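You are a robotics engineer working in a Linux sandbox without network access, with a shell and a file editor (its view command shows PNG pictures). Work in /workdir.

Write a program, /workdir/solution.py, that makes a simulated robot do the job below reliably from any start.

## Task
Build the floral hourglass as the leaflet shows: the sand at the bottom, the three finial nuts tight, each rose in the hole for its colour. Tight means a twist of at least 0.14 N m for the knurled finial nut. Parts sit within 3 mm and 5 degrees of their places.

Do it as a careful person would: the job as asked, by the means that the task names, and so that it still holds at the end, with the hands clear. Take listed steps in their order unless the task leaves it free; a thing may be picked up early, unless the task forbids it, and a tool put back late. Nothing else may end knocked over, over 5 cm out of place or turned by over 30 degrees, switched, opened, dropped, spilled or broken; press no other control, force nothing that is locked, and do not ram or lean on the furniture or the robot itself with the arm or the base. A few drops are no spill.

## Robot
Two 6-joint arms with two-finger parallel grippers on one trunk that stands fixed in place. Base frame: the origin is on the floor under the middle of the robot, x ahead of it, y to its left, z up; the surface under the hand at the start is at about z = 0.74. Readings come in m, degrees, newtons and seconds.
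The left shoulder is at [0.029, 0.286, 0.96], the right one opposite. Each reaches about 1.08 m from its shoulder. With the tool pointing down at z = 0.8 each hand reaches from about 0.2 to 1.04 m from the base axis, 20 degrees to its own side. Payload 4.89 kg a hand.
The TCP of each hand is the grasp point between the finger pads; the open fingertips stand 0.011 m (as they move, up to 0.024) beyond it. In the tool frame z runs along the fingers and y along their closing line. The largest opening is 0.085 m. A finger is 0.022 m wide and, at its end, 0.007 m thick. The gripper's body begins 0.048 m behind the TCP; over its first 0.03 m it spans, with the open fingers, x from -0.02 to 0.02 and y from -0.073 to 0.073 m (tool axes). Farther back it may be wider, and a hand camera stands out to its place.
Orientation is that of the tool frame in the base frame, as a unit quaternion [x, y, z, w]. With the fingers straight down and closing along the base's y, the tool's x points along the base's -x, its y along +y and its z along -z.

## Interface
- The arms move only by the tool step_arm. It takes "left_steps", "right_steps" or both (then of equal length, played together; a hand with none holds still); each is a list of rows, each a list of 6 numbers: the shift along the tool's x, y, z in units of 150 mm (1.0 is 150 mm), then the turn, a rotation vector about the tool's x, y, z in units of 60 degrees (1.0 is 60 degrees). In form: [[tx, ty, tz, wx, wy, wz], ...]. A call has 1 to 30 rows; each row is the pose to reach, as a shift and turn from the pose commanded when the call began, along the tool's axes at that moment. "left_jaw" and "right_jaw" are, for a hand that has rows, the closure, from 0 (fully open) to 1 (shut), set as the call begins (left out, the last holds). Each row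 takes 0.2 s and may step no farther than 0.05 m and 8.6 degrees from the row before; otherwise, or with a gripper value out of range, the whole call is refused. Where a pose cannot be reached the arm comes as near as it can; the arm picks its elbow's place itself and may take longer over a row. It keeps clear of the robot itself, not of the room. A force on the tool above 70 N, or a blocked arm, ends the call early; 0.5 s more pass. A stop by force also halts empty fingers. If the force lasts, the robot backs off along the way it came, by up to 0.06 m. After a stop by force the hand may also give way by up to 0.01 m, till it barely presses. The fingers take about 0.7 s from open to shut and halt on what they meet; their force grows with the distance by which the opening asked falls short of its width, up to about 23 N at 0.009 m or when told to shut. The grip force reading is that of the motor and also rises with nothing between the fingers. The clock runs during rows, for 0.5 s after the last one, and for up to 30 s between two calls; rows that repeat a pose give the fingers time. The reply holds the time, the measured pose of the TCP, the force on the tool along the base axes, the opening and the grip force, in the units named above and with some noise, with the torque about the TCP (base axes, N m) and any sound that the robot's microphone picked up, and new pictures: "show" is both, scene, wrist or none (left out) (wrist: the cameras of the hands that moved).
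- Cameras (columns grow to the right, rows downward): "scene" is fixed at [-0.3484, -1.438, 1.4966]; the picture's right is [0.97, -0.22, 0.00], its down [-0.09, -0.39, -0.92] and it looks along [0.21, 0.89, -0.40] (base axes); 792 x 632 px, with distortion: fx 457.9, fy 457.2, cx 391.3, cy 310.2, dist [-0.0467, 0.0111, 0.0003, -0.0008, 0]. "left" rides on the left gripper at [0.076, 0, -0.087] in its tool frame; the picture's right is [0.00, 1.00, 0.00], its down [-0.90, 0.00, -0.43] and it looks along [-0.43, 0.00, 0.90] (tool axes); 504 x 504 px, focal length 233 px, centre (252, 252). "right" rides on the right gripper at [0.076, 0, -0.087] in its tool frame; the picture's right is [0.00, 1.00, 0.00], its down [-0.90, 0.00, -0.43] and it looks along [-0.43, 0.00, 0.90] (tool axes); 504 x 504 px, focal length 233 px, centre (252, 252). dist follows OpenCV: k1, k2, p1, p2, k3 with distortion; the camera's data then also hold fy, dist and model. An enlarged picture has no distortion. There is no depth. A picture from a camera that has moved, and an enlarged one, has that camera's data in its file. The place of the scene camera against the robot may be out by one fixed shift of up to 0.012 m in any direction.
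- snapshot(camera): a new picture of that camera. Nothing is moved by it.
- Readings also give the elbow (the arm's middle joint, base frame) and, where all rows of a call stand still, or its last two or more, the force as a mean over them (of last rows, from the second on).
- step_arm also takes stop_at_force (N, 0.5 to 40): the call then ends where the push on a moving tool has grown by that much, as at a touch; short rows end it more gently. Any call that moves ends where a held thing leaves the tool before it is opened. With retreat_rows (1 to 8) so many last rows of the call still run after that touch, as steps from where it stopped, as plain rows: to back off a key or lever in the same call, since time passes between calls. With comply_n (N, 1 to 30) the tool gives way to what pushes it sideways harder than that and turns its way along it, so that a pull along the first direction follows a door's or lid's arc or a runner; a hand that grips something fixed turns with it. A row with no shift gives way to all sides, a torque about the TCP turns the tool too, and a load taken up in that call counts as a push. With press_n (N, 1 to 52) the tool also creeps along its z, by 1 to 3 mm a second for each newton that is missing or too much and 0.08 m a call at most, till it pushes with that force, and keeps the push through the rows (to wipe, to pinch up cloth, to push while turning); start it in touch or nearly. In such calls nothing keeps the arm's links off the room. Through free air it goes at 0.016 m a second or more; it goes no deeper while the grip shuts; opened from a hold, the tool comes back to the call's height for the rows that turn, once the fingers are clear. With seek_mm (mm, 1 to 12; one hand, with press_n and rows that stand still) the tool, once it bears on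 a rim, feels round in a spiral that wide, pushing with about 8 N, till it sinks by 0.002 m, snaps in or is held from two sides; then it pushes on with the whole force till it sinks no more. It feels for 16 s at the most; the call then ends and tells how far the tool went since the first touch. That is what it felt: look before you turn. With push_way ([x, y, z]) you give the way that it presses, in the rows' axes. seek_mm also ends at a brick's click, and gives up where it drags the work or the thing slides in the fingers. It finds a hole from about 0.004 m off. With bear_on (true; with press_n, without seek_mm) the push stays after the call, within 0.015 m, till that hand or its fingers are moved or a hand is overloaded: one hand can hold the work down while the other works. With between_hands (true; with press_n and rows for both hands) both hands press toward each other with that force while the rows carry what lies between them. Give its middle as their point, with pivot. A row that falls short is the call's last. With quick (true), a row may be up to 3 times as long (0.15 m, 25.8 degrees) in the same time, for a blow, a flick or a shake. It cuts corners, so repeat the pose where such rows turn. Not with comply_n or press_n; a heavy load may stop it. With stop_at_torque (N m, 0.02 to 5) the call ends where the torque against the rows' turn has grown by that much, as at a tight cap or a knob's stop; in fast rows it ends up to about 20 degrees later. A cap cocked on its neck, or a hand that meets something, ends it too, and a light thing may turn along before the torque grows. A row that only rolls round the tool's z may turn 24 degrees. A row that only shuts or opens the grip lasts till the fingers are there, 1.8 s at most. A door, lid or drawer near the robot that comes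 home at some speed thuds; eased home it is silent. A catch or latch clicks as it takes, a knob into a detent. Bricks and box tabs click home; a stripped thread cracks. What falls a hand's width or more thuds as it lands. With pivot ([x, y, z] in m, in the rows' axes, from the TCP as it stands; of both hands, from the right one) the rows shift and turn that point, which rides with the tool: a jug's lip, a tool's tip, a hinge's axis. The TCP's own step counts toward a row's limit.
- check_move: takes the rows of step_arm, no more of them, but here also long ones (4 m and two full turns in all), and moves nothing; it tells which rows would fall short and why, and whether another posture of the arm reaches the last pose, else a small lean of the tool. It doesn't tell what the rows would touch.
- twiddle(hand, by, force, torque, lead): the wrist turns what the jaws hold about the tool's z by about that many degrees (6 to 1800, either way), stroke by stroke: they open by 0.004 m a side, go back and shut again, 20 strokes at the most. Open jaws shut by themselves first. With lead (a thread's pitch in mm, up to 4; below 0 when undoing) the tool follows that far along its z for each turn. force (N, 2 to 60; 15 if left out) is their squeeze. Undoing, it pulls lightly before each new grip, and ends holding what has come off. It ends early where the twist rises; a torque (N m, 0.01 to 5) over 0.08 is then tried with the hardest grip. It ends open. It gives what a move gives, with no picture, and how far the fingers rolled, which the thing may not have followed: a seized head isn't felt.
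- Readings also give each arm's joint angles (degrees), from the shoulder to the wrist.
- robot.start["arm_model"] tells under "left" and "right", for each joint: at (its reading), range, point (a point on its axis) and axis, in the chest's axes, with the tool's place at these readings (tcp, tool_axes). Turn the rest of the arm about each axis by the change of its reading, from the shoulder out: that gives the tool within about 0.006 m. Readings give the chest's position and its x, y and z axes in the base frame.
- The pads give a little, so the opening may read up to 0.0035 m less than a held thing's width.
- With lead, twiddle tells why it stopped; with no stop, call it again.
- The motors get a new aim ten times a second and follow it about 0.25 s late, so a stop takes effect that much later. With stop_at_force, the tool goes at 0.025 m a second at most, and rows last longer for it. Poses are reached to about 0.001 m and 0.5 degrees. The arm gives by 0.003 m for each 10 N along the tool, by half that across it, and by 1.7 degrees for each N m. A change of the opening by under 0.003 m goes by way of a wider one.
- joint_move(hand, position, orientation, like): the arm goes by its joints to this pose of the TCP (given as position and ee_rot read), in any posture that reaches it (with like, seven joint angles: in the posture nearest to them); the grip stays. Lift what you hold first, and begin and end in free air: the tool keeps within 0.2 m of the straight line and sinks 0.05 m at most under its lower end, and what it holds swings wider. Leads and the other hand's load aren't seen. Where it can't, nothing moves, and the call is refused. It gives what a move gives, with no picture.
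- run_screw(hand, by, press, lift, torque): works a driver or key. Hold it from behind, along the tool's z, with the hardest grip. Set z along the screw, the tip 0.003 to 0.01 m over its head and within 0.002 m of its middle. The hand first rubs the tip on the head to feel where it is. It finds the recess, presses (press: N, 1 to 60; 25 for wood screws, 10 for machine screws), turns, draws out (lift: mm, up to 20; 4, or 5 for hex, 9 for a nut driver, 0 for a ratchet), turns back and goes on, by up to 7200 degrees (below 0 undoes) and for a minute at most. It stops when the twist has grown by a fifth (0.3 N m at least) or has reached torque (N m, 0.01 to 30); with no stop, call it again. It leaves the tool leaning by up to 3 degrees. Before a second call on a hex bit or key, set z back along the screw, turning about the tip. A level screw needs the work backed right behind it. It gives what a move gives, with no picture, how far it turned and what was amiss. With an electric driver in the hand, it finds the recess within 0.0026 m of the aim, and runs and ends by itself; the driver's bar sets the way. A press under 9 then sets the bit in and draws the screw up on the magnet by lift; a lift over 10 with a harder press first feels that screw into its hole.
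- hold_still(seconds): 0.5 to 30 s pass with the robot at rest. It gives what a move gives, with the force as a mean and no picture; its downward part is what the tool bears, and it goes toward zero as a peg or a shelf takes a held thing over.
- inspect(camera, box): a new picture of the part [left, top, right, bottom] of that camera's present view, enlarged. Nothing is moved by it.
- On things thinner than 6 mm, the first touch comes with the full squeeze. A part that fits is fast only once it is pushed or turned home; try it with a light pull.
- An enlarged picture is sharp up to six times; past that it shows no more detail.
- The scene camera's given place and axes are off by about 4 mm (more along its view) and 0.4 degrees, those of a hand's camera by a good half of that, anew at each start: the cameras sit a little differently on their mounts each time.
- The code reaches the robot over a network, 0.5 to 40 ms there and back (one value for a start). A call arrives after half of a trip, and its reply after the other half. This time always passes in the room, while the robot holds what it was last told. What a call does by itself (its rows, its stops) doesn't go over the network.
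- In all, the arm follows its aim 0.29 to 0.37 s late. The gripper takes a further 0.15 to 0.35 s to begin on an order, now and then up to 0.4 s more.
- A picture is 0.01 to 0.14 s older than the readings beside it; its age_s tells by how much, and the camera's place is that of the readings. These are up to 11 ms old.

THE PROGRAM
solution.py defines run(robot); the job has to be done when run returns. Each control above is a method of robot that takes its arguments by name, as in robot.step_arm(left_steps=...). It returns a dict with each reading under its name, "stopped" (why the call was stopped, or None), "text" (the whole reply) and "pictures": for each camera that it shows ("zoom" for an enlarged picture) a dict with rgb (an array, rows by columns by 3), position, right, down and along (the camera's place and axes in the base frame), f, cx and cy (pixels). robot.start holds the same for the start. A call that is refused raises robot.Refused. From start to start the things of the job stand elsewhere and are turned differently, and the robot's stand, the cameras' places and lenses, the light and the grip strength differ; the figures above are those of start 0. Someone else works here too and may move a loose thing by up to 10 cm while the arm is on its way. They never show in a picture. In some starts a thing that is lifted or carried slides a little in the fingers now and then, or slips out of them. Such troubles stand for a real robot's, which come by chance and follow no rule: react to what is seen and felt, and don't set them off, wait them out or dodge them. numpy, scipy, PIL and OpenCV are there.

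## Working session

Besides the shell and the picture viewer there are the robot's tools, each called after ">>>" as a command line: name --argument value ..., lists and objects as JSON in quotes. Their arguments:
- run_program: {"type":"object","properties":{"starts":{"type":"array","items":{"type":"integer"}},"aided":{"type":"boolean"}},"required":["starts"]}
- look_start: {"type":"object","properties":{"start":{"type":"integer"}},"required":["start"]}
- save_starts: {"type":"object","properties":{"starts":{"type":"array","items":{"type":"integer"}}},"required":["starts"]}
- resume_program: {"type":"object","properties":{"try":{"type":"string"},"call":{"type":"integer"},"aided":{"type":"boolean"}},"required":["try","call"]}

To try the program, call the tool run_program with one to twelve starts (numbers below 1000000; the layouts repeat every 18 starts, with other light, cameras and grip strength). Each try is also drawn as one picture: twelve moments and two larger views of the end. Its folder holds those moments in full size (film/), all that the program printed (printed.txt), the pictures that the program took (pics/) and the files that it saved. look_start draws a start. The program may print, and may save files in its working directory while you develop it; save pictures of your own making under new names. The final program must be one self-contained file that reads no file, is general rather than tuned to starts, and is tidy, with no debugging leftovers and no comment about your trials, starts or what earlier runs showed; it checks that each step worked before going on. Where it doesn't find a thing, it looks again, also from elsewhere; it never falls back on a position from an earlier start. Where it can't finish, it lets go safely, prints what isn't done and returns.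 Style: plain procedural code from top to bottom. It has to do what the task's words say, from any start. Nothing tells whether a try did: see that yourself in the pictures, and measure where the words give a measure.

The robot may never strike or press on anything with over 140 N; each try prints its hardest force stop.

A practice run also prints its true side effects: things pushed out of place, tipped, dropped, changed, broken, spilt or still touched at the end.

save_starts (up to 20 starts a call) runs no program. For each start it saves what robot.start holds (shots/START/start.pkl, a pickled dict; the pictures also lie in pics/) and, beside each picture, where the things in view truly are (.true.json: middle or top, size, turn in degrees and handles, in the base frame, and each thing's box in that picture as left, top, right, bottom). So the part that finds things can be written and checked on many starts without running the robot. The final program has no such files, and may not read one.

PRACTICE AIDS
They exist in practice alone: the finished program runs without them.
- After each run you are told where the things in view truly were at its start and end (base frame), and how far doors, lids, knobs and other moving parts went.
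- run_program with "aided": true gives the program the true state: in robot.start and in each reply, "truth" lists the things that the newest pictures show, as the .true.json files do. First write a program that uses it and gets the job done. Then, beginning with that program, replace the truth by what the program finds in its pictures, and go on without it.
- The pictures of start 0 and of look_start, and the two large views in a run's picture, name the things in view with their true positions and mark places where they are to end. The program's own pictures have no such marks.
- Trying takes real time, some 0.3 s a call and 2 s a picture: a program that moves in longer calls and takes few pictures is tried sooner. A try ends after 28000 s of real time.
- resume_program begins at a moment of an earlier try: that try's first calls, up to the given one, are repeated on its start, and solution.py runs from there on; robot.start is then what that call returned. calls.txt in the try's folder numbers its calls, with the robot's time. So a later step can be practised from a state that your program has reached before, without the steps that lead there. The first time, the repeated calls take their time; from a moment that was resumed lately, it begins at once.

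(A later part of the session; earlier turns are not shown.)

```bash
cd /workdir && cat src/00_head* src/10_geometry* src/20_pictures* src/30_base*
```

```text
"""Build the floral hourglass. Lengths are in mm, angles in degrees, forces in N."""
import functools
import itertools

import cv2
import numpy as np
from scipy import ndimage
from scipy.sparse.csgraph import connected_components
from scipy.spatial import cKDTree
from scipy.spatial.distance import cdist
from scipy.spatial.transform import Rotation

EX, EY, UP = np.eye(3)
GOLDEN_ANGLE = 137.5  # spreads one try after another evenly round a circle
CUBE = np.array(list(itertools.product((0, 1), repeat=3)))

# The robot.
HANDS = ("left", "right")
UPPER_ARM, FOREARM, WRIST_OFFSET, WRIST_LINK, WRIST_TO_TCP, ARM_RADIUS = 425.0, 392.0, 133.5, 100.0, 242.0, 56.0
ROLL_LIMIT = 168.0  # of the last joint
SIDE_LIMITS = (-740.0, 578.0)  # arms and hands stay between these, clear of the wall and the other table
TRUNK_ROOM = np.array([205.0, 320, 935])  # the wrists stay out of this box round the robot's own trunk
OPEN = 85.0
GIVE = 0.3  # of the arm along the tool, in mm per N
FINGER_BOXES = 10
APPROACH = 55.0  # the hand comes straight down onto a part from this height
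RELEASE_MARGIN = 8.0  # the fingers open by this much to let go
CAMERA_AT = np.array([76.0, 0, -87])
CAMERA_AXES = np.array([[0, 1, 0], [-0.903, 0, -0.43], [-0.43, 0, 0.903]])
FOCAL = 233.0
MOUNT_SPREAD = (2, 2, 4, 0.005, 0.005, 0.005, 0.003, 0.5, 0.5, 0.5)  # how large the errors of a camera may be
SURVEY_BOX = (112, 0, 392, 280)
FREE_VIEW = 0.1  # slope of the rays beyond which the open fingers come into the picture

# The marble base, in its own frame.
TABLE_Z = 740.0
WORK_AREA = ((-260, -560), (280, 600))
ROW_SPACING = 110.0  # of the places from which the table is seen
CELL = 1.5  # of the maps of the table
BOARD_THICK, BASE_THICK = 8.5, 24.0
BASE_STRAIGHT, BASE_RADIUS, BASE_BEVEL = 75.0, 64.8, 0.6
ROD_RADIUS, ROD_TOP = 2.3, 120.0
RODS = 44.0 * np.array([[1, 0, 0], [-0.5, 0.75 ** 0.5, 0], [-0.5, -0.75 ** 0.5, 0]])
EYELETS = np.array([[18.0, 105, 0], [-30, 85, 0], [18, -105, 0], [-30, -85, 0]])
EYELET_COLOURS = ("pink", "cream", "cream", "pink")
EYELET_HOLE = 2.45

# The parts, as turned shapes: pieces of one colour, each a list of (place along the axis, radius).
STEM = [(-24.5, 0.6), (-22.5, 1.8), (-6, 1.8)]
BLOOM = [(-4, 6.5), (3, 12), (10, 16.5), (16, 19.5), (19, 17.5), (24, 6)]
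ROSES = ("pink", "cream", "orange")
COUNTS = {"plate": 1, "cup": 1, "pink": 2, "orange": 1, "glass": 1, "cream": 2, "sleeve": 6, "nut": 3, "bead": 3,
          "holder": 6, "pin": 12, "stub": 6}
JOB_KINDS = list(COUNTS)[:-3]
NAMES = {kind: kind + " rose" * (kind in ROSES) for kind in JOB_KINDS}
THREAD_LEAD = 0.8
TIGHT = 0.2  # N m, with a margin over what the job asks for
SHAPES = {
    "glass": [("magenta", [(-50.5, 21.2), (-49, 22.8), (-31.2, 23.9), (-20, 1)])],
    "cup": [("shiny", [(-5, 29), (4.3, 29), (5, 28.3)])],
    "sleeve": [("magenta", [(-22.5, 6.8), (22.5, 6.8)])],
    "bead": [("white", [(s, (10.3 ** 2 - s * s) ** 0.5) for s in np.linspace(-8.4, 8.4, 11)])],
    "plate": [("white", [(-14, 57), (-13, 58), (-9, 58), (-8, 57)]), ("shiny", [(-8, 12), (13, 12), (14, 11)])],
    "nut": [("shiny", [(-6.8, 10), (-5.8, 10.9), (1.7, 10.9), (2.6, 10)]),
            ("shiny", [(-11, 6.8), (2.3, 8.8), (5, 8.2), (7.1, 6.9), (9.2, 4.4), (11.4, 0.5)])],
    "holder": [("warm", [(-11.5, 9), (10.5, 9), (11.5, 8)])],
    "pin": [("warm", [(-6.5, 2.2), (6.5, 2.2)])],
    "stub": [("warm", [(-2, 2.0), (2, 2.0)])],
    **{rose: [(rose, BLOOM), ("stem", STEM)] for rose in ROSES},
}
# Circles on a part: (place, radius, colour within, cosine of the view to the axis beyond which it shows).
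MARKS = {
    "sleeve": [(22.1, 3.1, "dark", 0.55), (-22.1, 3.1, "dark", -0.55)],
    "bead": [(8.0, 3.1, "dark", 0.5), (-8.0, 3.1, "dark", -0.5)],
    "plate": [(13.2, 2.3, "dark", 0.7)],
    "nut": [(2.3, 8.9, "warm", 0.9), (-11, 6.5, "any", -0.2), (-11, 2.8, "any", -0.2)],
    "holder": [(11.0, 2.7, "dark", 0.55)],
    **dict.fromkeys(ROSES, [(-3, 8, "calyx", -0.6)]),
}
PLATE_TOP, PLATE_HOLE = -8.0, 3.3
BODIES = {"glass": [(-52, 23), (-50, 25), (-25, 25), (0, 6), (25, 25), (50, 25), (52, 23)],
          "nut": [(-11, 7), (-6.5, 10.9), (1.4, 10.9), (7.1, 6.4), (11.2, 0.5)]}
RESTING_TILTS = {"glass": (0, 42, 58, 90, 180), "sleeve": (0, 90), "bead": (0, 55, 90), "nut": (0, 90, 120),
                 "cup": (0, 18), "plate": (0, 11), **dict.fromkeys(ROSES, (65, 180, 50, 80))}
SPOT_HEIGHTS = {"glass": (18, 90), "cup": (10, 19), "sleeve": (7, 24), "bead": (9, 16), "plate": (18, 30),
                "pin": (7,), "stub": (3,)}
STANDS = {"cup": 10, "plate": 12}  # these may rest on a stand of that height
ROUGHNESS = {"calyx": 1.5, **dict.fromkeys(ROSES, 2.0)}  # how far such an edge strays from the turned shape
REVERSIBLE = ("sleeve", "bead")
ROUNDISH = ("bead", "nut")  # glossy too: between the fingers their shade and tint depend on what they mirror

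# Ways to hold a part, the best first: (place on its axis, how far the fingertips reach past it, width).
GRIPS = {"glass": [(38, 11, 50), (-38, 11, 50)], "cup": [(0, 5, 58)], "plate": [(3, 8, 24)],
         "sleeve": [(15, 7.5, 13.6), (12, 4, 13.6), (3, 4, 13.6)],
         "bead": [(0, 5, 20.6), (0, 3.5, 20.6)], "nut": [(-3, 4.7, 21.8), (-1, 3.5, 21.8)],
         **dict.fromkeys(ROSES, [(13, 10, 39), (13, 6, 39), (-18, 7, 3.6), (-14, 3.5, 3.6)])}
# Such ways that only serve to get a lying part out of a tight place.
LENGTHWISE_GRIPS = {"sleeve": [(0, 4, 45)], "bead": [(0, 4, 20.6)], "nut": [(0, 4, 23)],
                    **dict.fromkeys(ROSES, [(11.5, 8, 34), (10.5, 4.5, 33), (10, 1.5, 32)])}
# The tilts at which a part can be put down, and how much worse each is than the best.
PUT_DOWN_COSTS = {"sleeve": {0: 0, 90: 9}, "bead": {0: 0, 55: 6, 90: 9}, "nut": {0: 0, 12: 3, 90: 9},
                  "glass": {0: 0, 12: 3, 90: 9}, **dict.fromkeys(ROSES, {66: 0, 80: 0.5, 90: 2.5})}
STEEPEST_HOLD = {"glass": 20, "cup": 0, "plate": 0, "nut": 0}  # of the tool to the part's axis when it is fitted

# Colours, from lightness, magenta and warmth (logarithmic, against the board).
# The first rise by one or more across an edge; those named after a part are one on it and zero elsewhere.
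OPPONENT = np.float32([[1 / 3, 1, 1], [1 / 3, -2, 0], [1 / 3, 1, -1]])
COLOURS = {
    **dict.fromkeys(("light", "any"), lambda l, m, w: l / 0.2),
    "dark": lambda l, m, w: -l / 0.3,
    "warm": lambda l, m, w: (w - m) / 0.2,
    "shiny": lambda l, m, w: np.minimum(l, 0.15) / 0.3 + (w - m) / 0.25,
    "white": lambda l, m, w: l / 0.12 + m / 0.06 - w / 0.1,
    "magenta": lambda l, m, w: np.minimum(m, 0.3) / 0.12,
    **dict.fromkeys(("stem", "calyx"), lambda l, m, w: ramp(m + 0.3 * w, -0.08, -0.18) * ramp(w, -0.15, -0.08)),
    "pink": lambda l, m, w: ramp(m, 0.25, 0.42),
    "orange": lambda l, m, w: ramp(w + m, 0.3, 0.45) * ramp(m, 0.35, 0.25) * ramp(w, 0.25, 0.35),
    "cream": lambda l, m, w: (ramp(m, -0.018, -0.05) * ramp(m, -0.26, -0.18)
                              * ramp(w, 0.26, 0.19) * ramp(w, -0.12, -0.05)),
    "glass": lambda l, m, w: ramp(m, 0.1, 0.16) * ramp(m, 0.5, 0.42) * ramp(w, 0.35, 0.25),
    "sleeve": lambda l, m, w: ramp(m, 0.05, 0.11) * ramp(m, 0.4, 0.32) * ramp(w, 0.42, 0.34),
    "bead": lambda l, m, w: ramp(np.abs(m), 0.1, 0.06) * ramp(w, 0.04, -0.03),
    **dict.fromkeys(("cup", "plate", "nut"), lambda l, m, w: ramp(w - m, 0.14, 0.3) * ramp(m + 0.14 * w, 0, -0.035)),
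    **dict.fromkeys(("holder", "pin", "stub"), lambda l, m, w: ramp(w, 0.1, 0.18) * ramp(np.abs(m + 0.02), 0.1, 0.06)),
}

world = {}  # the robot, its last readings and all that has been found out about the scene
# ---------------------------------------------------------------- geometry

def vec(*values):
    return np.array(values, float)


def unit(v):
    return v / (length(v)[..., None] + 1e-12)


def length(v):
    return np.sqrt(np.einsum("...i,...i", v, v))


def cross(a, b):
    """For single vectors, where numpy's is slow."""
    return vec(a[1] * b[2] - a[2] * b[1], a[2] * b[0] - a[0] * b[2], a[0] * b[1] - a[1] * b[0])


def heading(degrees):
    """Level unit vector(s) at that angle from the base frame's x."""
    a = np.radians(degrees)
    return np.stack([np.cos(a), np.sin(a), 0 * a], -1)


def bearing(v):
    return np.degrees(np.arctan2(v[1], v[0]))


def turn(axis, degrees):
    return cv2.Rodrigues(unit(axis) * np.radians(degrees))[0]


def turn_by(rotation_vector):
    return cv2.Rodrigues(np.asarray(rotation_vector, float))[0]


def angle(a, b):
    return np.degrees(np.arccos(np.clip(unit(a) @ unit(b), -1, 1)))


def swing(a, b):
    """The shortest rotation that takes direction a to direction b."""
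    normal = cross(a, b)
    return turn(normal if length(normal) > 1e-8 else across(a)[0], angle(a, b))


def across(axis):
    """Two unit vectors square to the axis and to each other."""
    first = EX if abs(axis[0]) < 0.8 else EY
    first = unit(first - axis * (first @ axis))
    return first, cross(axis, first)


def wrap(degrees):
    return (degrees + 180) % 360 - 180


def rings(profile, centre, axis, count=48):
    """Points on the circles (place along the axis, radius) of a turned shape."""
    first, second = across(axis)
    a = np.arange(count) * 2 * np.pi / count
    spokes = np.outer(np.cos(a), first) + np.outer(np.sin(a), second)
    place, radius = np.asarray(profile, float).T[:, :, None, None]
    return (centre + place * axis + radius * spokes).reshape(-1, 3)


def grid(xs, ys, z):
    x, y = np.meshgrid(xs, ys, indexing="ij")
    return np.stack([x, y, np.full(x.shape, z)], -1).astype(float)


def stadium(count):
    """Points and outward normals of the marble base's outline, in its own frame."""
    straight, arc = 2 * BASE_STRAIGHT, np.pi * BASE_RADIUS
    run = (np.arange(count // 2) + 0.5) * (straight + arc) / (count // 2)
    normals = heading(np.degrees(np.maximum(run - straight, 0) / BASE_RADIUS))
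    points = BASE_RADIUS * normals + np.outer(np.minimum(run, straight) - BASE_STRAIGHT, EY)
    return np.vstack([points, -points]), np.vstack([normals, -normals])


def on_base(points):
    """From the marble base's frame (origin in the middle of its top) to the robot's."""
    return world["base"] + np.asarray(points, float) @ world["base_axes"].T


def from_base(points):
    return (points - world["base"]) @ world["base_axes"]


def on_site(points):
    """From the frame of the work place, which is where the base stood at first, to the robot's."""
    return world["site"] + np.asarray(points, float) @ world["site_axes"].T


def from_site(points):
    return (points - world["site"]) @ world["site_axes"]
# ---------------------------------------------------------------- pictures

def make_view(picture, hand, reply):
    """A picture as lightness, magenta and warmth, with its camera and where both grippers were."""
    rgb = cv2.GaussianBlur(np.asarray(picture["rgb"], np.float32), (0, 0), 0.7)
    u, _, v = np.linalg.svd([picture["right"], picture["down"], picture["along"]])
    view = {"image": np.log(rgb + 8) @ OPPONENT, "hand": hand, "fields": {},
            "red_clipped": (rgb[..., 0] > 249) & (rgb[..., 1] < 215),
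            "given": (1000 * np.asarray(picture["position"], float), u @ v, picture["f"]),
            "middle": vec(picture["cx"], picture["cy"]) - 0.5,
            "grippers": [(*tool_pose(reply, h), 1000 * reply[h + "_finger_gap"]) for h in HANDS]}
    view["rgb"] = picture["rgb"]  #D
    return aim(view)


def tool_pose(reply, hand):
    position = 1000 * np.array(reply[hand + "_position"]) + world["mount"][hand][7:]
    return position, Rotation.from_quat(reply[hand + "_ee_rot"]).as_matrix()


def aim(view):
    """Apply the camera's measured errors (shift, turn, focal scale, the arm's own offset) to a view."""
    eye, axes, focal = view["given"]
    error = world["mount"][view["hand"]]
    view["eye"] = eye + error[:3] @ axes + error[7:]
    view["axes"] = turn_by(error[3:6]).T @ axes
    view["focal"] = focal * (1 + error[6])
    return view


def project(view, points):
    local = (points - view["eye"]) @ view["axes"].T
    return view["middle"] + view["focal"] * local[..., :2] / np.maximum(local[..., 2:], 1)


def pixels_per_mm(view, point):
    return view["focal"] / np.maximum((point - view["eye"]) @ view["axes"][2], 1)


def rays(view, uv):
    local = (uv - view["middle"]) / view["focal"]
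    return local @ view["axes"][:2] + view["axes"][2]


def in_frame(view, uv, margin=3):
    rows, columns = view["image"].shape[:2]
    return (uv > margin).all(-1) & (uv < vec(columns, rows) - 1 - margin).all(-1)


def sample(image, uv):
    """Picture values at a two-dimensional array of pixel places."""
    return cv2.remap(image, np.ascontiguousarray(uv, np.float32), None, cv2.INTER_LINEAR,
                     borderMode=cv2.BORDER_REPLICATE)


def hidden(view, points):
    """Which points have a part of a gripper between them and the camera."""
    blocked = np.zeros(len(points), bool)
    for hand, (position, axes, gap) in zip(HANDS, view["grippers"]):
        low, high = gripper_boxes(gap)
        if hand == view["hand"]:
            low, high = low[:FINGER_BOXES], high[:FINGER_BOXES]
        eye = (view["eye"] - position) @ axes
        way = ((points - position) @ axes - eye)[:, None]
        way = np.where(np.abs(way) < 1e-6, 1e-6, way)
        a, b = (low - eye) / way, (high - eye) / way
        enter, leave = np.minimum(a, b).max(-1), np.maximum(a, b).min(-1)
        blocked |= ((enter < leave) & (enter < 1) & (leave > 0)).any(-1)
    return blocked


def ramp(x, zero, one):
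    return np.clip((x - zero) / (one - zero), 0, 1)


def field(view, colour):
    """A picture that is about one higher on that colour than beside it."""
    if colour not in view["fields"]:
        light, magenta, warmth = np.moveaxis(view["image"] - world["cast"][view["hand"]], -1, 0)
        value = COLOURS[colour](light, magenta, warmth)
        if colour in ("orange", "pink", "sleeve"):
            lost = np.float32(0.18) * view["red_clipped"]
            value = np.maximum(value, COLOURS[colour](light, magenta + lost, warmth + lost))
        view["fields"][colour] = np.ascontiguousarray(value, np.float32)
    return view["fields"][colour]


def find_edges(view, points, normals, colour, reach):
    """Along each normal, the offset in pixels to the edge of that colour, and how clear it is (0 to 1)."""
    uv = project(view, points)
    steps = np.arange(-reach - 4, reach + 5)
    line = uv[:, None] + steps[:, None] * normals[:, None]
    side = normals[:, None, ::-1] * vec(1, -1)
    values = sum(sample(view["image"], line + k * side) for k in (-1, 0, 1)) / 3
    values = np.dstack([np.exp((values[..., 0] - 5) * 0.8) / 0.8, values[..., 1:] * 1.5])
    slope = length(values[:, 4:-2] - values[:, 2:-4])
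    level = sample(field(view, colour), line)
    drop = 1 if colour == "any" else np.clip(level[:, 1:-5] - level[:, 5:-1], 0, 0.6) / 0.6
    is_peak = (slope[:, 1:-1] >= slope[:, :-2]) & (slope[:, 1:-1] > slope[:, 2:])
    clear = (slope / (slope + 0.04) * drop)[:, 1:-1] * is_peak
    best = np.argmax(clear * np.exp(-0.5 * (steps[4:-4] / reach) ** 2), 1)
    rows = np.arange(len(uv))
    before, peak, after = (slope[rows, best + k] for k in range(3))
    offset = best - reach + np.clip(0.5 * (after - before) / np.maximum(2 * peak - before - after, 1e-6), -1, 1)
    return offset, clear[rows, best] * in_frame(view, uv + offset[:, None] * normals)


def pull_directions(view, points, normals):
    """How each point's picture moves along its normal (pixels) when the point moves (mm)."""
    local = (points - view["eye"]) @ view["axes"].T
    depth = local[:, 2:]
    inward = -(normals * local[:, :2]).sum(1, keepdims=True) / depth
    return view["focal"] / depth * np.hstack([normals, inward]) @ view["axes"]


def outline(view, corners, count):
    """Evenly spaced points on the silhouette of a convex body, with their outward normals in the picture."""
    uv = project(view, corners)
    order = cv2.convexHull(uv.astype(np.float32), returnPoints=False)[:, 0]
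    order = np.append(order, order[0])
    sides = np.diff(uv[order], axis=0)
    run = np.append(0, np.cumsum(length(sides) + 1e-9))
    at = (np.arange(count) + 0.5) * run[-1] / count
    k = np.searchsorted(run, at) - 1
    share = ((at - run[k]) / (run[k + 1] - run[k]))[:, None]
    points = corners[order[k]] * (1 - share) + corners[order[k + 1]] * share
    return points, unit(sides[k, ::-1] * vec(1, -1))


def visible(view, edges):
    """Of edges (points, normals, colour), the stretches inside the picture and not behind a gripper."""
    points = np.vstack([edge[0] for edge in edges])
    keep = in_frame(view, project(view, points), 6) & ~hidden(view, points)
    keeps = np.split(keep, np.cumsum([len(edge[0]) for edge in edges]))
    return [(p[k], n[k], colour) for (p, n, colour), k in zip(edges, keeps) if k.any()]
# ---------------------------------------------------------------- the marble base and the cameras' errors

def flatten(view, image, plane):
    """The picture laid onto a grid of points, and where it holds."""
    uv = project(view, plane)
    return sample(image, uv), in_frame(view, uv) & (uv[..., 1] < view["middle"][1] + FREE_VIEW * view["focal"])


def spot_base(views):
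    """Find the bright oblong outline of the base anywhere on the table."""
    cell = 3.0
    plane = grid(np.arange(200, 1050, cell), np.arange(-600, 600, cell), TABLE_Z + BOARD_THICK + BASE_THICK)
    slopes, count = np.zeros((2, *plane.shape[:2]), np.float32), 0
    for view in views:
        light, valid = flatten(view, field(view, "light"), plane)
        slope = np.array(np.gradient(cv2.GaussianBlur(light, (0, 0), 1.2)))
        slopes += valid * slope / (np.hypot(*slope) + 0.02)
        count = count + valid
    slopes /= np.maximum(count, 1)
    points, normals = stadium(200)
    best = 0.45
    for yaw in range(-90, 90, 3):
        axes = turn(UP, yaw)
        i, j = np.round(points @ axes.T / cell).astype(int).T[:2] + 50
        score = 0
        for k in range(2):
            kernel = np.zeros((101, 101), np.float32)
            np.add.at(kernel, (i, j), -(normals @ axes.T)[:, k] / len(points))
            score = score + cv2.filter2D(slopes[k], -1, kernel, borderType=cv2.BORDER_CONSTANT)
        if score.max() > best:
            best = score.max()
            place_base(plane.reshape(-1, 3)[score.argmax()], axes)
    log("base", best, world.get("base"))  #D
    return best > 0.45


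def measure_cast(views):
    """Each camera's colour cast, from the board round the base."""
    points, normals = stadium(100)
    around = on_base(points + vec(22, 30, 38)[:, None, None] * normals - BASE_THICK * UP)
    for hand in HANDS:
        found = [flatten(view, view["image"], around) for view in views if view["hand"] == hand]
        values = np.vstack([value[valid] for value, valid in found])
        if len(values):
            world["cast"][hand] = np.median(values, 0)


def base_edges(view, fine):
    """The base's edges as a view should show them: (points, normals, colour) for each."""
    edges = [(*outline(view, on_base(stadium(160)[0] - BASE_BEVEL * UP), 120), "light")]
    if fine:
        for eyelet in EYELETS:
            edges.append((*outline(view, on_base(rings([(0, EYELET_HOLE)], eyelet, UP)), 16), "dark"))
        for rod in RODS:
            points, normals = outline(view, on_base(rings([(0, ROD_RADIUS), (ROD_TOP, ROD_RADIUS)], rod, UP)), 60)
            height = from_base(points)[:, 2]
            keep = (height > 10) & (height < ROD_TOP - 10)
            edges.append((points[keep], normals[keep], "warm"))
    held = [carried(world["held"], *pose(world["held"]["hand"]))] if "held" in world else []
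    for part in fitted() + held:
        points, normals = outline(view, hull_points(part), 24)
        cover = points + 2 * unit(points - part["centre"]), normals
        edges = [outside_of(view, edge, cover) for edge in edges]
    return visible(view, edges)


def fit_base(views, cameras_too=False):
    """Fit the base's place, and perhaps both cameras' mounting errors, to its edges; the share that agrees."""
    spread = np.r_[50, 50, 1, vec(2, *MOUNT_SPREAD, *MOUNT_SPREAD) * (1 if cameras_too else 1e-4)]
    total = np.zeros(24)
    for reach in (20, 14, 8, 6, 4, 3, 2, 2, 2):
        normal_matrix, pull, agree = np.diag(spread ** -2.0), -total / spread ** 2, [0]
        for view in views:
            for points, normals, colour in base_edges(view, reach < 8):
                offset, clear = find_edges(view, points, normals, colour, reach)
                way = pull_directions(view, points, normals)
                first = 4 + 10 * HANDS.index(view["hand"])
                rows = np.zeros((len(points), 24))
                rows[:, [0, 1, 3]] = way
                rows[:, 2] = np.cross(points - world["base"], way)[:, 2]
                rows[:, first:first + 3] = -way @ view["axes"].T
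                rows[:, first + 3:first + 6] = -np.cross(points - view["eye"], way) @ view["axes"].T
                rows[:, first + 6] = ((project(view, points) - view["middle"]) * normals).sum(1)
                rows[:, first + 7:first + 10] = -way
                weight = clear / (1 + (offset / (0.25 * reach)) ** 2) ** 2 / (0.25 * reach) ** 2
                normal_matrix += rows.T @ (rows * weight[:, None])
                pull += rows.T @ (offset * weight)
                agree.extend((clear > 0.2) & (np.abs(offset) < 1.2))
        step = np.linalg.solve(normal_matrix, pull)
        total += step
        place_base(world["base"] + step[[0, 1, 3]], turn_by(step[2] * UP) @ world["base_axes"])
        for k, hand in enumerate(HANDS):
            world["mount"][hand] = world["mount"][hand] + step[4 + 10 * k:14 + 10 * k]
        for view in views:
            aim(view)
    if cameras_too: log("calibrated", np.mean(agree), world["base"], bearing(world["base_axes"][:, 0]), [world["mount"][h] * [1, 1, 1, 57, 57, 57, 100, 1, 1, 1] for h in HANDS])  #D
    return np.mean(agree)


def place_base(origin, axes):
    world.update(base=origin, base_axes=axes)
    for seat in world["seats"]:
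        seat["centre"] = on_base(seat["place"])


def follow_base(views):
    """Keep track of the base, which may get pushed; False if the views do not show it near its place."""
    origin, axes, eyelets = world["base"], world["base_axes"], on_base(EYELETS)
    share = fit_base(views)
    log("  follow", (world["base"] - origin)[:2], bearing((axes.T @ world["base_axes"])[:, 0]), share, [v["id"] for v in views[:2]])  #D
    if share < 0.4 or length(on_base(EYELETS) - eyelets).max() < 0.8:
        place_base(origin, axes)
    return share >= 0.4
```

```bash
cd /workdir && cat src/40_parts* src/45_scene*
```

```text
# ---------------------------------------------------------------- fitting a part to pictures

def make_part(kind, centre, tilt=0, side=0):
    """A part whose axis (the last of its axes) leans by `tilt` toward the bearing `side`."""
    return {"kind": kind, "centre": centre, "axes": turn(UP, side) @ turn(EY, tilt)}


def axis_of(part):
    return part["axes"][:, 2]


def body(kind):
    """The profile of all of a part that can be touched."""
    return BODIES.get(kind) or sum(sorted(profile for _, profile in SHAPES[kind]), [])


def hull_points(part):
    return rings(body(part["kind"]), part["centre"], axis_of(part), 24)


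def outside_of(view, edge, front):
    """The stretch of an edge that a view shows outside another, closed one."""
    points, normals, colour = edge
    keep = ((project(view, points)[:, None] - project(view, front[0])) * front[1]).sum(-1).max(1) > 0
    return points[keep], normals[keep], colour


def part_edges(view, part, count=40):
    """The edges that a view should show of a part: (points, normals, colour) for each."""
    kind, centre, axis = part["kind"], part["centre"], axis_of(part)
    facing = unit(view["eye"] - centre) @ axis
    pieces = sorted(SHAPES[kind], key=lambda piece: -facing * piece[1][0][0])
    if part.get("planted"):
        pieces = [piece for piece in pieces if piece[0] != "stem"]
    if kind in ROUNDISH and "hand" in part:
        pieces = [("any", profile) for _, profile in pieces]
    edges = [(*outline(view, rings(profile, centre, axis), count), colour) for colour, profile in pieces]
    if len(edges) == 2:
        front, back = edges
        edges = [outside_of(view, front, back) if kind == "nut" else front, outside_of(view, back, front)]
    marks = [(*outline(view, rings([(place, radius)], centre, axis), count // 2), colour)
             for place, radius, colour, limit in MARKS.get(kind, ()) if facing / limit > 1]
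    if kind in ROSES:
        for k, edge in enumerate(edges):
            points, normals, colour = outside_of(view, edge, marks[0]) if marks else edge
            place = (points - centre) @ axis
            keep = place < -9 if colour == "stem" else place > -3
            edges[k] = points[keep], normals[keep], colour
    if part.get("holes"):
        for rod in RODS:
            hole = rings([(PLATE_TOP, PLATE_HOLE)], centre + part["axes"] @ rod, axis)
            marks.append((*outline(view, hole, count // 2), "dark"))
    return visible(view, edges + marks)


def agreement(views, part, shifts, band):
    """How well the views show the part (1 at best) at each shift: its colour just inside its edges, not outside."""
    scores = []
    for view in views:
        edges = part_edges(view, part)
        count = sum(len(edge[0]) for edge in edges)
        if count < 12:
            continue
        scale = pixels_per_mm(view, part["centre"])
        moved = (project(view, part["centre"] + shifts) - project(view, part["centre"]))[:, None]
        total = 0
        for points, normals, colour in edges:
            width = min(band, 1.8) if colour in ("stem", "dark") else max(band, 1.5 * ROUGHNESS.get(colour, 0))
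            uv, out = project(view, points) + moved, normals * max(width * scale, 1.8)
            drop = sample(field(view, colour), uv - out) - sample(field(view, colour), uv + out)
            total = total + np.clip(np.abs(drop) if colour == "any" else drop, -1, 1).sum(1)
        scores.append(total / (count + 8))
    return np.mean(scores, 0) if scores else np.zeros(len(shifts))


def refine(views, part, reach, place_spread=(5, 5, 5), turn_spread=(10, 10, 10), frame=np.eye(3)):
    """Move a part onto the edges in the views. The spreads say how far it may be off along and about `frame`."""
    stiffness = np.zeros((6, 6))
    stiffness[:3, :3] = frame @ np.diag(np.asarray(place_spread, float) ** -2) @ frame.T
    stiffness[3:, 3:] = frame @ np.diag(np.radians(turn_spread) ** -2) @ frame.T
    total = np.zeros(6)
    for span in np.geomspace(reach, 0.6, 6):
        normal_matrix, pull = stiffness.copy(), -stiffness @ total
        for view in views:
            scale = pixels_per_mm(view, part["centre"])
            for points, normals, colour in part_edges(view, part, 60):
                pixels = int(max(2, scale * max(span, 1.5 * ROUGHNESS.get(colour, 0))) + 0.5)
                offset, clear = find_edges(view, points, normals, colour, pixels)
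                way = pull_directions(view, points, normals)
                rows = np.hstack([way, np.cross(points - part["centre"], way)])
                weight = clear / (1 + (offset / (0.6 * pixels)) ** 2) ** 2 / (0.6 * pixels) ** 2
                normal_matrix += rows.T @ (rows * weight[:, None])
                pull += rows.T @ (offset * weight)
        step = np.linalg.solve(normal_matrix, pull)
        total += step
        part = dict(part, centre=part["centre"] + step[:3], axes=turn_by(step[3:]) @ part["axes"])
    return dict(part, score=quality(views, part))


def quality(views, part):
    """How sure it is that the part is there (1 at best): clear edges right on its outline and its colour within."""
    scores = []
    for view in views:
        scale, hits = pixels_per_mm(view, part["centre"]), []
        for points, normals, colour in part_edges(view, part):
            slack = 0.9 + scale * ROUGHNESS.get(colour, 0.35)
            offset, clear = find_edges(view, points, normals, colour, int(1.5 * slack + 1))
            hits.extend(ramp(clear, 0.1, 0.4) / (1 + (offset / slack) ** 4))
        if len(hits) >= 12:
            profile = coloured_piece(part["kind"])
            rim = outline(view, rings(profile, part["centre"], axis_of(part)), 20)[0]
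            inside = np.vstack([rim + share * (rim.mean(0) - rim) for share in (0.3, 0.5)])
            inside = inside[in_frame(view, project(view, inside)) & ~hidden(view, inside)]
            colour = sample(field(view, part["kind"]), project(view, inside)[None]).mean() if len(inside) > 3 else 0.4
            if part["kind"] in ROUNDISH and "hand" in part:
                colour = max(colour, 0.4)
            scores.append(np.sum(hits) / (len(hits) + 3) * ramp(colour, 0.1, 0.5))
    return float(np.average(sorted(scores), weights=np.linspace(1, 2, len(scores)))) if scores else 0.0


def coloured_piece(kind):
    return SHAPES[kind][-1 if kind == "plate" else 0][1]


def shift_grid(reach, step, heights=(0,)):
    run = np.arange(-reach, reach + step / 2, step)
    return np.vstack([grid(run, run, z).reshape(-1, 3) for z in heights])


def best_guess(views, guesses, shifts, band):
    """Of several guesses at a part, each at all shifts, the one that the views show best."""
    scores = np.array([agreement(views, guess, shifts, band) for guess in guesses])
    k, j = np.unravel_index(scores.argmax(), scores.shape)
    return dict(guesses[k], centre=guesses[k]["centre"] + shifts[j], score=scores[k, j])


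def turn_to_holes(views, plate):
    """Turn the plate about its axis until its three holes are where the views show them."""
    guesses = [dict(plate, holes=True, axes=plate["axes"] @ turn(UP, a)) for a in range(-60, 60, 3)]
    return refine(views, best_guess(views, guesses, np.zeros((1, 3)), 2), 2, turn_spread=(0.3, 0.3, 10))


def fit_resting(views, kind, spot):
    """The best fit of a part that rests with the middle of its coloured piece near a spot, or None."""
    views = [view for view in views if in_frame(view, project(view, spot), 10) and not hidden(view, spot[None])[0]]
    if len(views) < 2:
        return None
    views = sorted(views, key=lambda view: angle(view["eye"] - spot, UP))[:6]
    middle = np.mean(coloured_piece(kind), 0)[0]
    shifts = shift_grid(12, 2, (-4, 0, 4, 10) if kind in ("cup", "plate") else (-4, 0, 4))
    fits = []
    for tilt in RESTING_TILTS.get(kind, (0,)):
        guesses = []
        for side in range(0, 180 if kind in REVERSIBLE else 360, 15) if tilt % 180 else (0,):
            guess = make_part(kind, spot, tilt, side)
            lift = ground(spot[None])[0] - hull_points(guess)[:, 2].min()
            guesses.append(dict(guess, centre=spot - middle * axis_of(guess) * vec(1, 1, 0) + lift * UP))
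        guess = best_guess(views[:4], guesses, shifts, 2.2)
        if guess["score"] > 0.25:
            fit = refine(views, guess, 4, turn_spread=(10, 10, 10) if tilt % 180 else (0.3, 0.3, 1))
            if tilt % 180 == 0 or abs(axis_of(fit)[2]) < 0.995:
                fits.append(as_resting(turn_to_holes(views, fit) if kind == "plate" else fit))
    return max(fits, key=lambda fit: fit["score"], default=None)


def roll_about(views, part):
    """Fits of a roundish part that lies on its side; only a fine search tells which way it points."""
    shifts = shift_grid(4, 0.8, (-5, -2.5, 0, 2.5))
    guesses = [best_guess(views, [make_part(part["kind"], part["centre"], tilt, side)], shifts, 0.7)
               for tilt in RESTING_TILTS[part["kind"]][1:] for side in range(0, 360, 15)]
    return [as_resting(refine(views, guess, 1.2)) for guess in sorted(guesses, key=lambda each: -each["score"])[:8]]


def floating(part):
    """How far a part floats over the ground or its stand (below zero: sinks in), with some slack at edges."""
    points = hull_points(part)
    outward = 3 * unit((points - part["centre"]) * vec(1, 1, 0))
    heights = [(points[:, 2] - ground(points + k * outward)).min() for k in (-1, 1)]
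    return min(max(heights), 0) + max(min(heights) - STANDS.get(part["kind"], 0), 0)


def as_resting(part):
    """Mark a fit down where it floats over the ground or sinks into it, and a little where it lies askew."""
    askew = part["kind"] in ROUNDISH and abs(axis_of(part)[2]) < 0.95
    return dict(part, score=part["score"] * (1 - 0.5 * ramp(abs(floating(part)), 2.5, 10)) - 0.08 * askew)


def likely_spots(views, kind, plane):
    """Places over a grid of ground points where the views agree on a part's look, the likeliest first."""
    radius = np.max(coloured_piece(kind), 0)[1] / CELL
    best = 0
    for height in SPOT_HEIGHTS.get(kind, (12,)):
        total, count = 0, 0
        for view in views:
            value, valid = flatten(view, field(view, kind), plane + height * UP)
            if kind == "bead":
                light = flatten(view, field(view, "light"), plane + height * UP)[0]
                if height > 12:
                    spot = roundness(-light / 1.5, 0, 5 / CELL)
                else:
                    spot = roundness(light, 0.6 * radius, 1.2 * radius)
                value = spot * ramp(cv2.blur(value, (9, 9)), 0.2, 0.5)
            total, count = total + value * valid, count + valid
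        best = np.maximum(best, total / np.maximum(count, 2))
    best = cv2.GaussianBlur(best, (0, 0), 0.5 if kind == "bead" else radius / 2.5)
    peaks = (best == ndimage.maximum_filter(best, int(max(1.5 * radius, 7)) | 1)) & (best > 0.35)
    labels, count = ndimage.label(peaks)
    cells = [tuple(np.round(cell).astype(int)) for cell in ndimage.center_of_mass(peaks, labels, range(1, count + 1))]
    return [plane[cell] + 12 * UP for cell in sorted(cells, key=lambda cell: -best[cell])]


def roundness(image, inner, outer):
    """For each pixel, whether the picture is higher at the inner radius than at the outer on all sides (1 if so)."""
    drops = []
    for x, y, _ in heading(np.arange(0, 360, 45.0)):
        inside, outside = (np.roll(image, (round(x * r), round(y * r)), (0, 1)) for r in (inner, outer))
        drops.append(np.clip(inside - outside, 0, 1))
    return (np.min(drops, 0) + np.mean(drops, 0) ** 3) / 2
# ---------------------------------------------------------------- the scene

def ground(points):
    """The height of the table, the board or the marble base under each point."""
    local = from_base(points)
    on_marble = np.hypot(local[..., 0], np.maximum(np.abs(local[..., 1]) - BASE_STRAIGHT, 0)) < BASE_RADIUS + 1
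    local, (low, high) = from_site(points)[..., :2], world["board"]
    on_board = ((local > low) & (local < high)).all(-1)
    return world["base"][2] - np.where(on_marble, 0, np.where(on_board, BASE_THICK, BASE_THICK + BOARD_THICK))


def ground_grid(low, high):
    """Points on the ground over a rectangle of the work place."""
    plane = on_site(grid(np.arange(low[0], high[0], CELL), np.arange(low[1], high[1], CELL), 0))
    plane[..., 2] = ground(plane)
    return plane


def find_board(views):
    """The rectangle of the board under the base: where its warm rim ends on each side."""
    runs = np.arange(-300, 300, CELL), np.arange(-600, 600, CELL)
    total, count = 0, 0
    for view in views:
        value, valid = flatten(view, field(view, "warm"), on_site(grid(*runs, -BASE_THICK)))
        total = total + valid * np.clip(np.gradient(cv2.GaussianBlur(value, (0, 0), 1)), -0.3, 0.3)
        count = count + valid
    slope = total / np.maximum(count, 2)
    slopes = np.median(slope[0][:, np.abs(runs[1]) < 300], 1), np.median(slope[1][np.abs(runs[0]) < 100], 0)
    world["board"] = np.array([[run[np.argmax(-side * rise * (side * run > own + 15))] for run, rise, own
                                in zip(runs, slopes, (BASE_RADIUS, BASE_STRAIGHT + BASE_RADIUS))] for side in (-1, 1)])
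    log("board", world["board"].ravel())  #D


def raised_points(triple):
    """Points above the table on which three neighbouring views agree, by trying one height after another."""
    first, view, last = triple
    rows = int(view["middle"][1] + FREE_VIEW * view["focal"])
    way = rays(view, np.dstack(np.meshgrid(np.arange(view["image"].shape[1]), np.arange(rows))))
    way /= -way[..., 2:]
    details = []
    for each in triple:
        light = cv2.GaussianBlur(each["image"][..., 0], (0, 0), 0.6)
        details.append(np.tanh((light - cv2.GaussianBlur(light, (0, 0), 2)) / 0.1))
    own = details[1][:rows]
    table = world["base"][2] - BASE_THICK - BOARD_THICK
    drops = 1 / np.linspace(1 / (view["eye"][2] - table + 900), 1 / 140, 170)
    corners = way[[0, 0, -1, -1], [0, -1, -1, 0]]
    energy = cv2.blur(own ** 2, (5, 5)) + 1e-6
    costs = np.zeros((len(drops), *own.shape), np.uint8)
    for k, drop in enumerate(drops):
        points, cost = view["eye"] + drop * corners, 0
        for each, detail in ((first, details[0]), (last, details[2])):
            warp = cv2.getPerspectiveTransform(*(np.float32(project(v, points)) for v in (each, view)))
            seen = cv2.warpPerspective(detail[:rows], warp, own.shape[::-1], borderValue=2)
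            cost = cost + cv2.blur((seen - own) ** 2, (5, 5))
        costs[k] = np.clip(200 * cost / energy, 1, 255)
    best, least = costs.argmin(0), costs.min(0)
    for k in range(len(drops)):
        costs[k][np.abs(best - k) < 5] = 255
    sure = (energy > 0.02) & (least < 100) & (least < 0.45 * costs.min(0))
    points = view["eye"] + (way * drops[best][..., None])[sure]
    return points[points[:, 2] > table + 22]


def clusters(points, link, least):
    """The groups of at least so many points that hang together by steps no longer than `link`."""
    tree = cKDTree(points)
    groups = connected_components(tree.sparse_distance_matrix(tree, link))[1]
    return [points[groups == k] for k in np.flatnonzero(np.bincount(groups) >= least)]


def rim_round(points):
    """Points along the rectangle that fits round some points best, each as high as the nearest one on its border."""
    def depth(axes):
        local = (points @ axes)[:, :2]
        return np.minimum(local - local.min(0), local.max(0) - local).min(1)

    axes = max((turn(UP, a) for a in range(-45, 45)), key=lambda each: np.exp(-depth(each) / 6).sum())
    local = (points @ axes)[depth(axes) < 12]
    box = grid(*(np.linspace(run.min() + 3, run.max() - 3, int(np.ptp(run) / 9) + 2) for run in local.T[:2]), 0)
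    rim = np.vstack([box[0], box[-1], box[:, 0], box[:, -1]])
    rim[:, 2] = local[cdist(rim[:, :2], local[:, :2]).argmin(1), 2]
    return rim @ axes.T


def find_surroundings(triples):
    """Columns of spheres under all that is tall and large round the board."""
    points = np.vstack([raised_points(triple) for triple in triples])
    points = points[ground(points) < world["base"][2] - BASE_THICK - 1]
    known = np.vstack([part_spheres(part) for part in world["parts"]] + [np.zeros((1, 4))])
    points = points[cKDTree(known[:, :3]).query(points)[0] > 14]
    points = points[cKDTree(points).query_ball_point(points, 7, return_length=True) >= 10]
    if not len(points):
        return np.zeros((0, 4))
    cells, index = np.unique(np.round(points / 9).astype(int), axis=0, return_inverse=True)
    points = np.column_stack([ndimage.mean(points[:, k], index.ravel(), range(len(cells))) for k in range(3)])
    points = np.vstack(clusters(points, 22, 6) + [points[:1]])
    points = np.vstack([points[:0]] + [np.vstack([thing, rim_round(thing)]) for thing in clusters(points, 50, 30)])
    below = np.vstack([points - drop * UP for drop in (15, 30, 45, 60)])
    below = below[np.unique(np.round(below / 15), axis=0, return_index=True)[1]]
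    return spheres(np.vstack([points, below[below[:, 2] > ground(below)]]), 5)


def board_spheres():
    """Spheres along the board's edges and over the stands on it."""
    low, high = world["board"]
    board = grid(np.linspace(low[0], high[0], 50), np.linspace(low[1], high[1], 140), -BASE_THICK)
    found = [spheres(on_site(np.vstack([board[0], board[-1], board[:, 0], board[:, -1]])), -1.5)]
    for part in world["parts"]:
        if part["kind"] in STANDS:
            top = body(part["kind"])[0][0]
            found.append(spheres(rings([(top, r) for r in (8, 15, 22)], part["centre"], UP, 24), 0))
    return np.vstack(found)


def base_spheres():
    """Spheres along the base's rods, ring and edges."""
    rods = [rod + np.outer(np.arange(ROD_TOP - ROD_RADIUS, 0, -4), UP) for rod in RODS]
    edges = [stadium(120)[0] - drop * UP for drop in (0, 8, 16)] + [rings([(9, 29), (9, 26), (4, 29)], 0, UP, 36)]
    return np.vstack([spheres(on_base(np.vstack(rods)), ROD_RADIUS), spheres(on_base(np.vstack(edges)), -1.5)])


def fitted():
    """The parts that are in their seats."""
    return [make_part(seat["kind"], seat["centre"]) for seat in world["seats"] if seat["done"]]


@functools.lru_cache
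def surface(kind):
    """Points all over a part, in its own frame."""
    profile = np.array(body(kind), float)
    profile = np.vstack([profile[0] * (1, 0), profile, profile[-1] * (1, 0)])
    run = np.append(0, np.cumsum(length(np.diff(profile, axis=0))))
    spacing = 7 if profile[:, 1].max() > 22 else 4.5
    at = np.union1d(np.arange(0, run[-1], spacing), run if len(run) < 13 else run[[1, -2]])
    circles = zip(np.interp(at, run, profile[:, 0]), np.interp(at, run, profile[:, 1]))
    return np.vstack([rings([c], np.zeros(3), UP, int(6.3 * c[1] / spacing) + 1) for c in circles])


def part_spheres(part):
    if part["kind"] in ("pin", "stub"):
        foot = vec(*part["centre"][:2], world["base"][2] - BASE_THICK)
        return spheres(foot + np.outer([2, 5, 8, 11], UP), 2.5)
    return spheres(part["centre"] + surface(part["kind"]) @ part["axes"].T, 0.3)


def overlap(a, b):
    """Whether two fits take up the same room."""
    for one, two in ((a, b), (b, a)):
        middle = one["centre"] + np.mean(coloured_piece(one["kind"]), 0)[0] * axis_of(one)
        local = (middle - two["centre"]) @ two["axes"]
        place, radius = np.array(body(two["kind"])).T
        reach = radius.max() if two["kind"] == "plate" else np.interp(local[2], place, radius)
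        if place[0] - 12 < local[2] < place[-1] + 5 and length(local[:2]) < reach + 1:
            return True
    return False


def spot_parts(views, kinds, low, high):
    """All fair fits of these kinds within a rectangle of the work place, the best first."""
    plane = ground_grid(low, high)
    fits = []
    for kind in kinds:
        for view in views:
            view["fields"].clear()
        taken = world["parts"] + fitted() + [fit for fit in fits if fit["score"] > 0.7]
        spots = [spot for spot in likely_spots(views, kind, plane)
                 if not any(overlap(make_part("stub", spot), part) for part in taken)]
        if kind not in JOB_KINDS:
            spots = [spot for spot in spots if np.abs(from_base(spot)[2] - 12 + BASE_THICK) < 1
                     and np.ptp(ground(spot + shift_grid(8, 16))) < 1]
        for spot in spots[:2 * COUNTS[kind] + 5]:
            fit = fit_resting(views, kind, spot)
            if fit and fit["score"] > (0.33 if kind in JOB_KINDS else 0.55):
                fits.append(fit)
    return sorted(fits, key=lambda fit: -fit["score"] - (fit["kind"] not in ("pin", "stub")))


def take_stock(fits):
    """Add the best fits to the list of parts, as long as some of their kind are unaccounted for."""
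    for fit in fits:
        known = world["parts"] + fitted()
        in_tower = length(from_base(fit["centre"])[:2]) < 52 and fit["score"] < 0.6
        in_eyelet = cdist([from_base(fit["centre"])[:2]], EYELETS[:, :2]).min() < 4 and fit["score"] < 0.6
        if sum(part["kind"] == fit["kind"] for part in known) < COUNTS[fit["kind"]] \
                and not in_tower and not in_eyelet and not any(overlap(fit, part) for part in known):
            world["parts"].append(fit)
            log("  found", desc(fit))  #D
```

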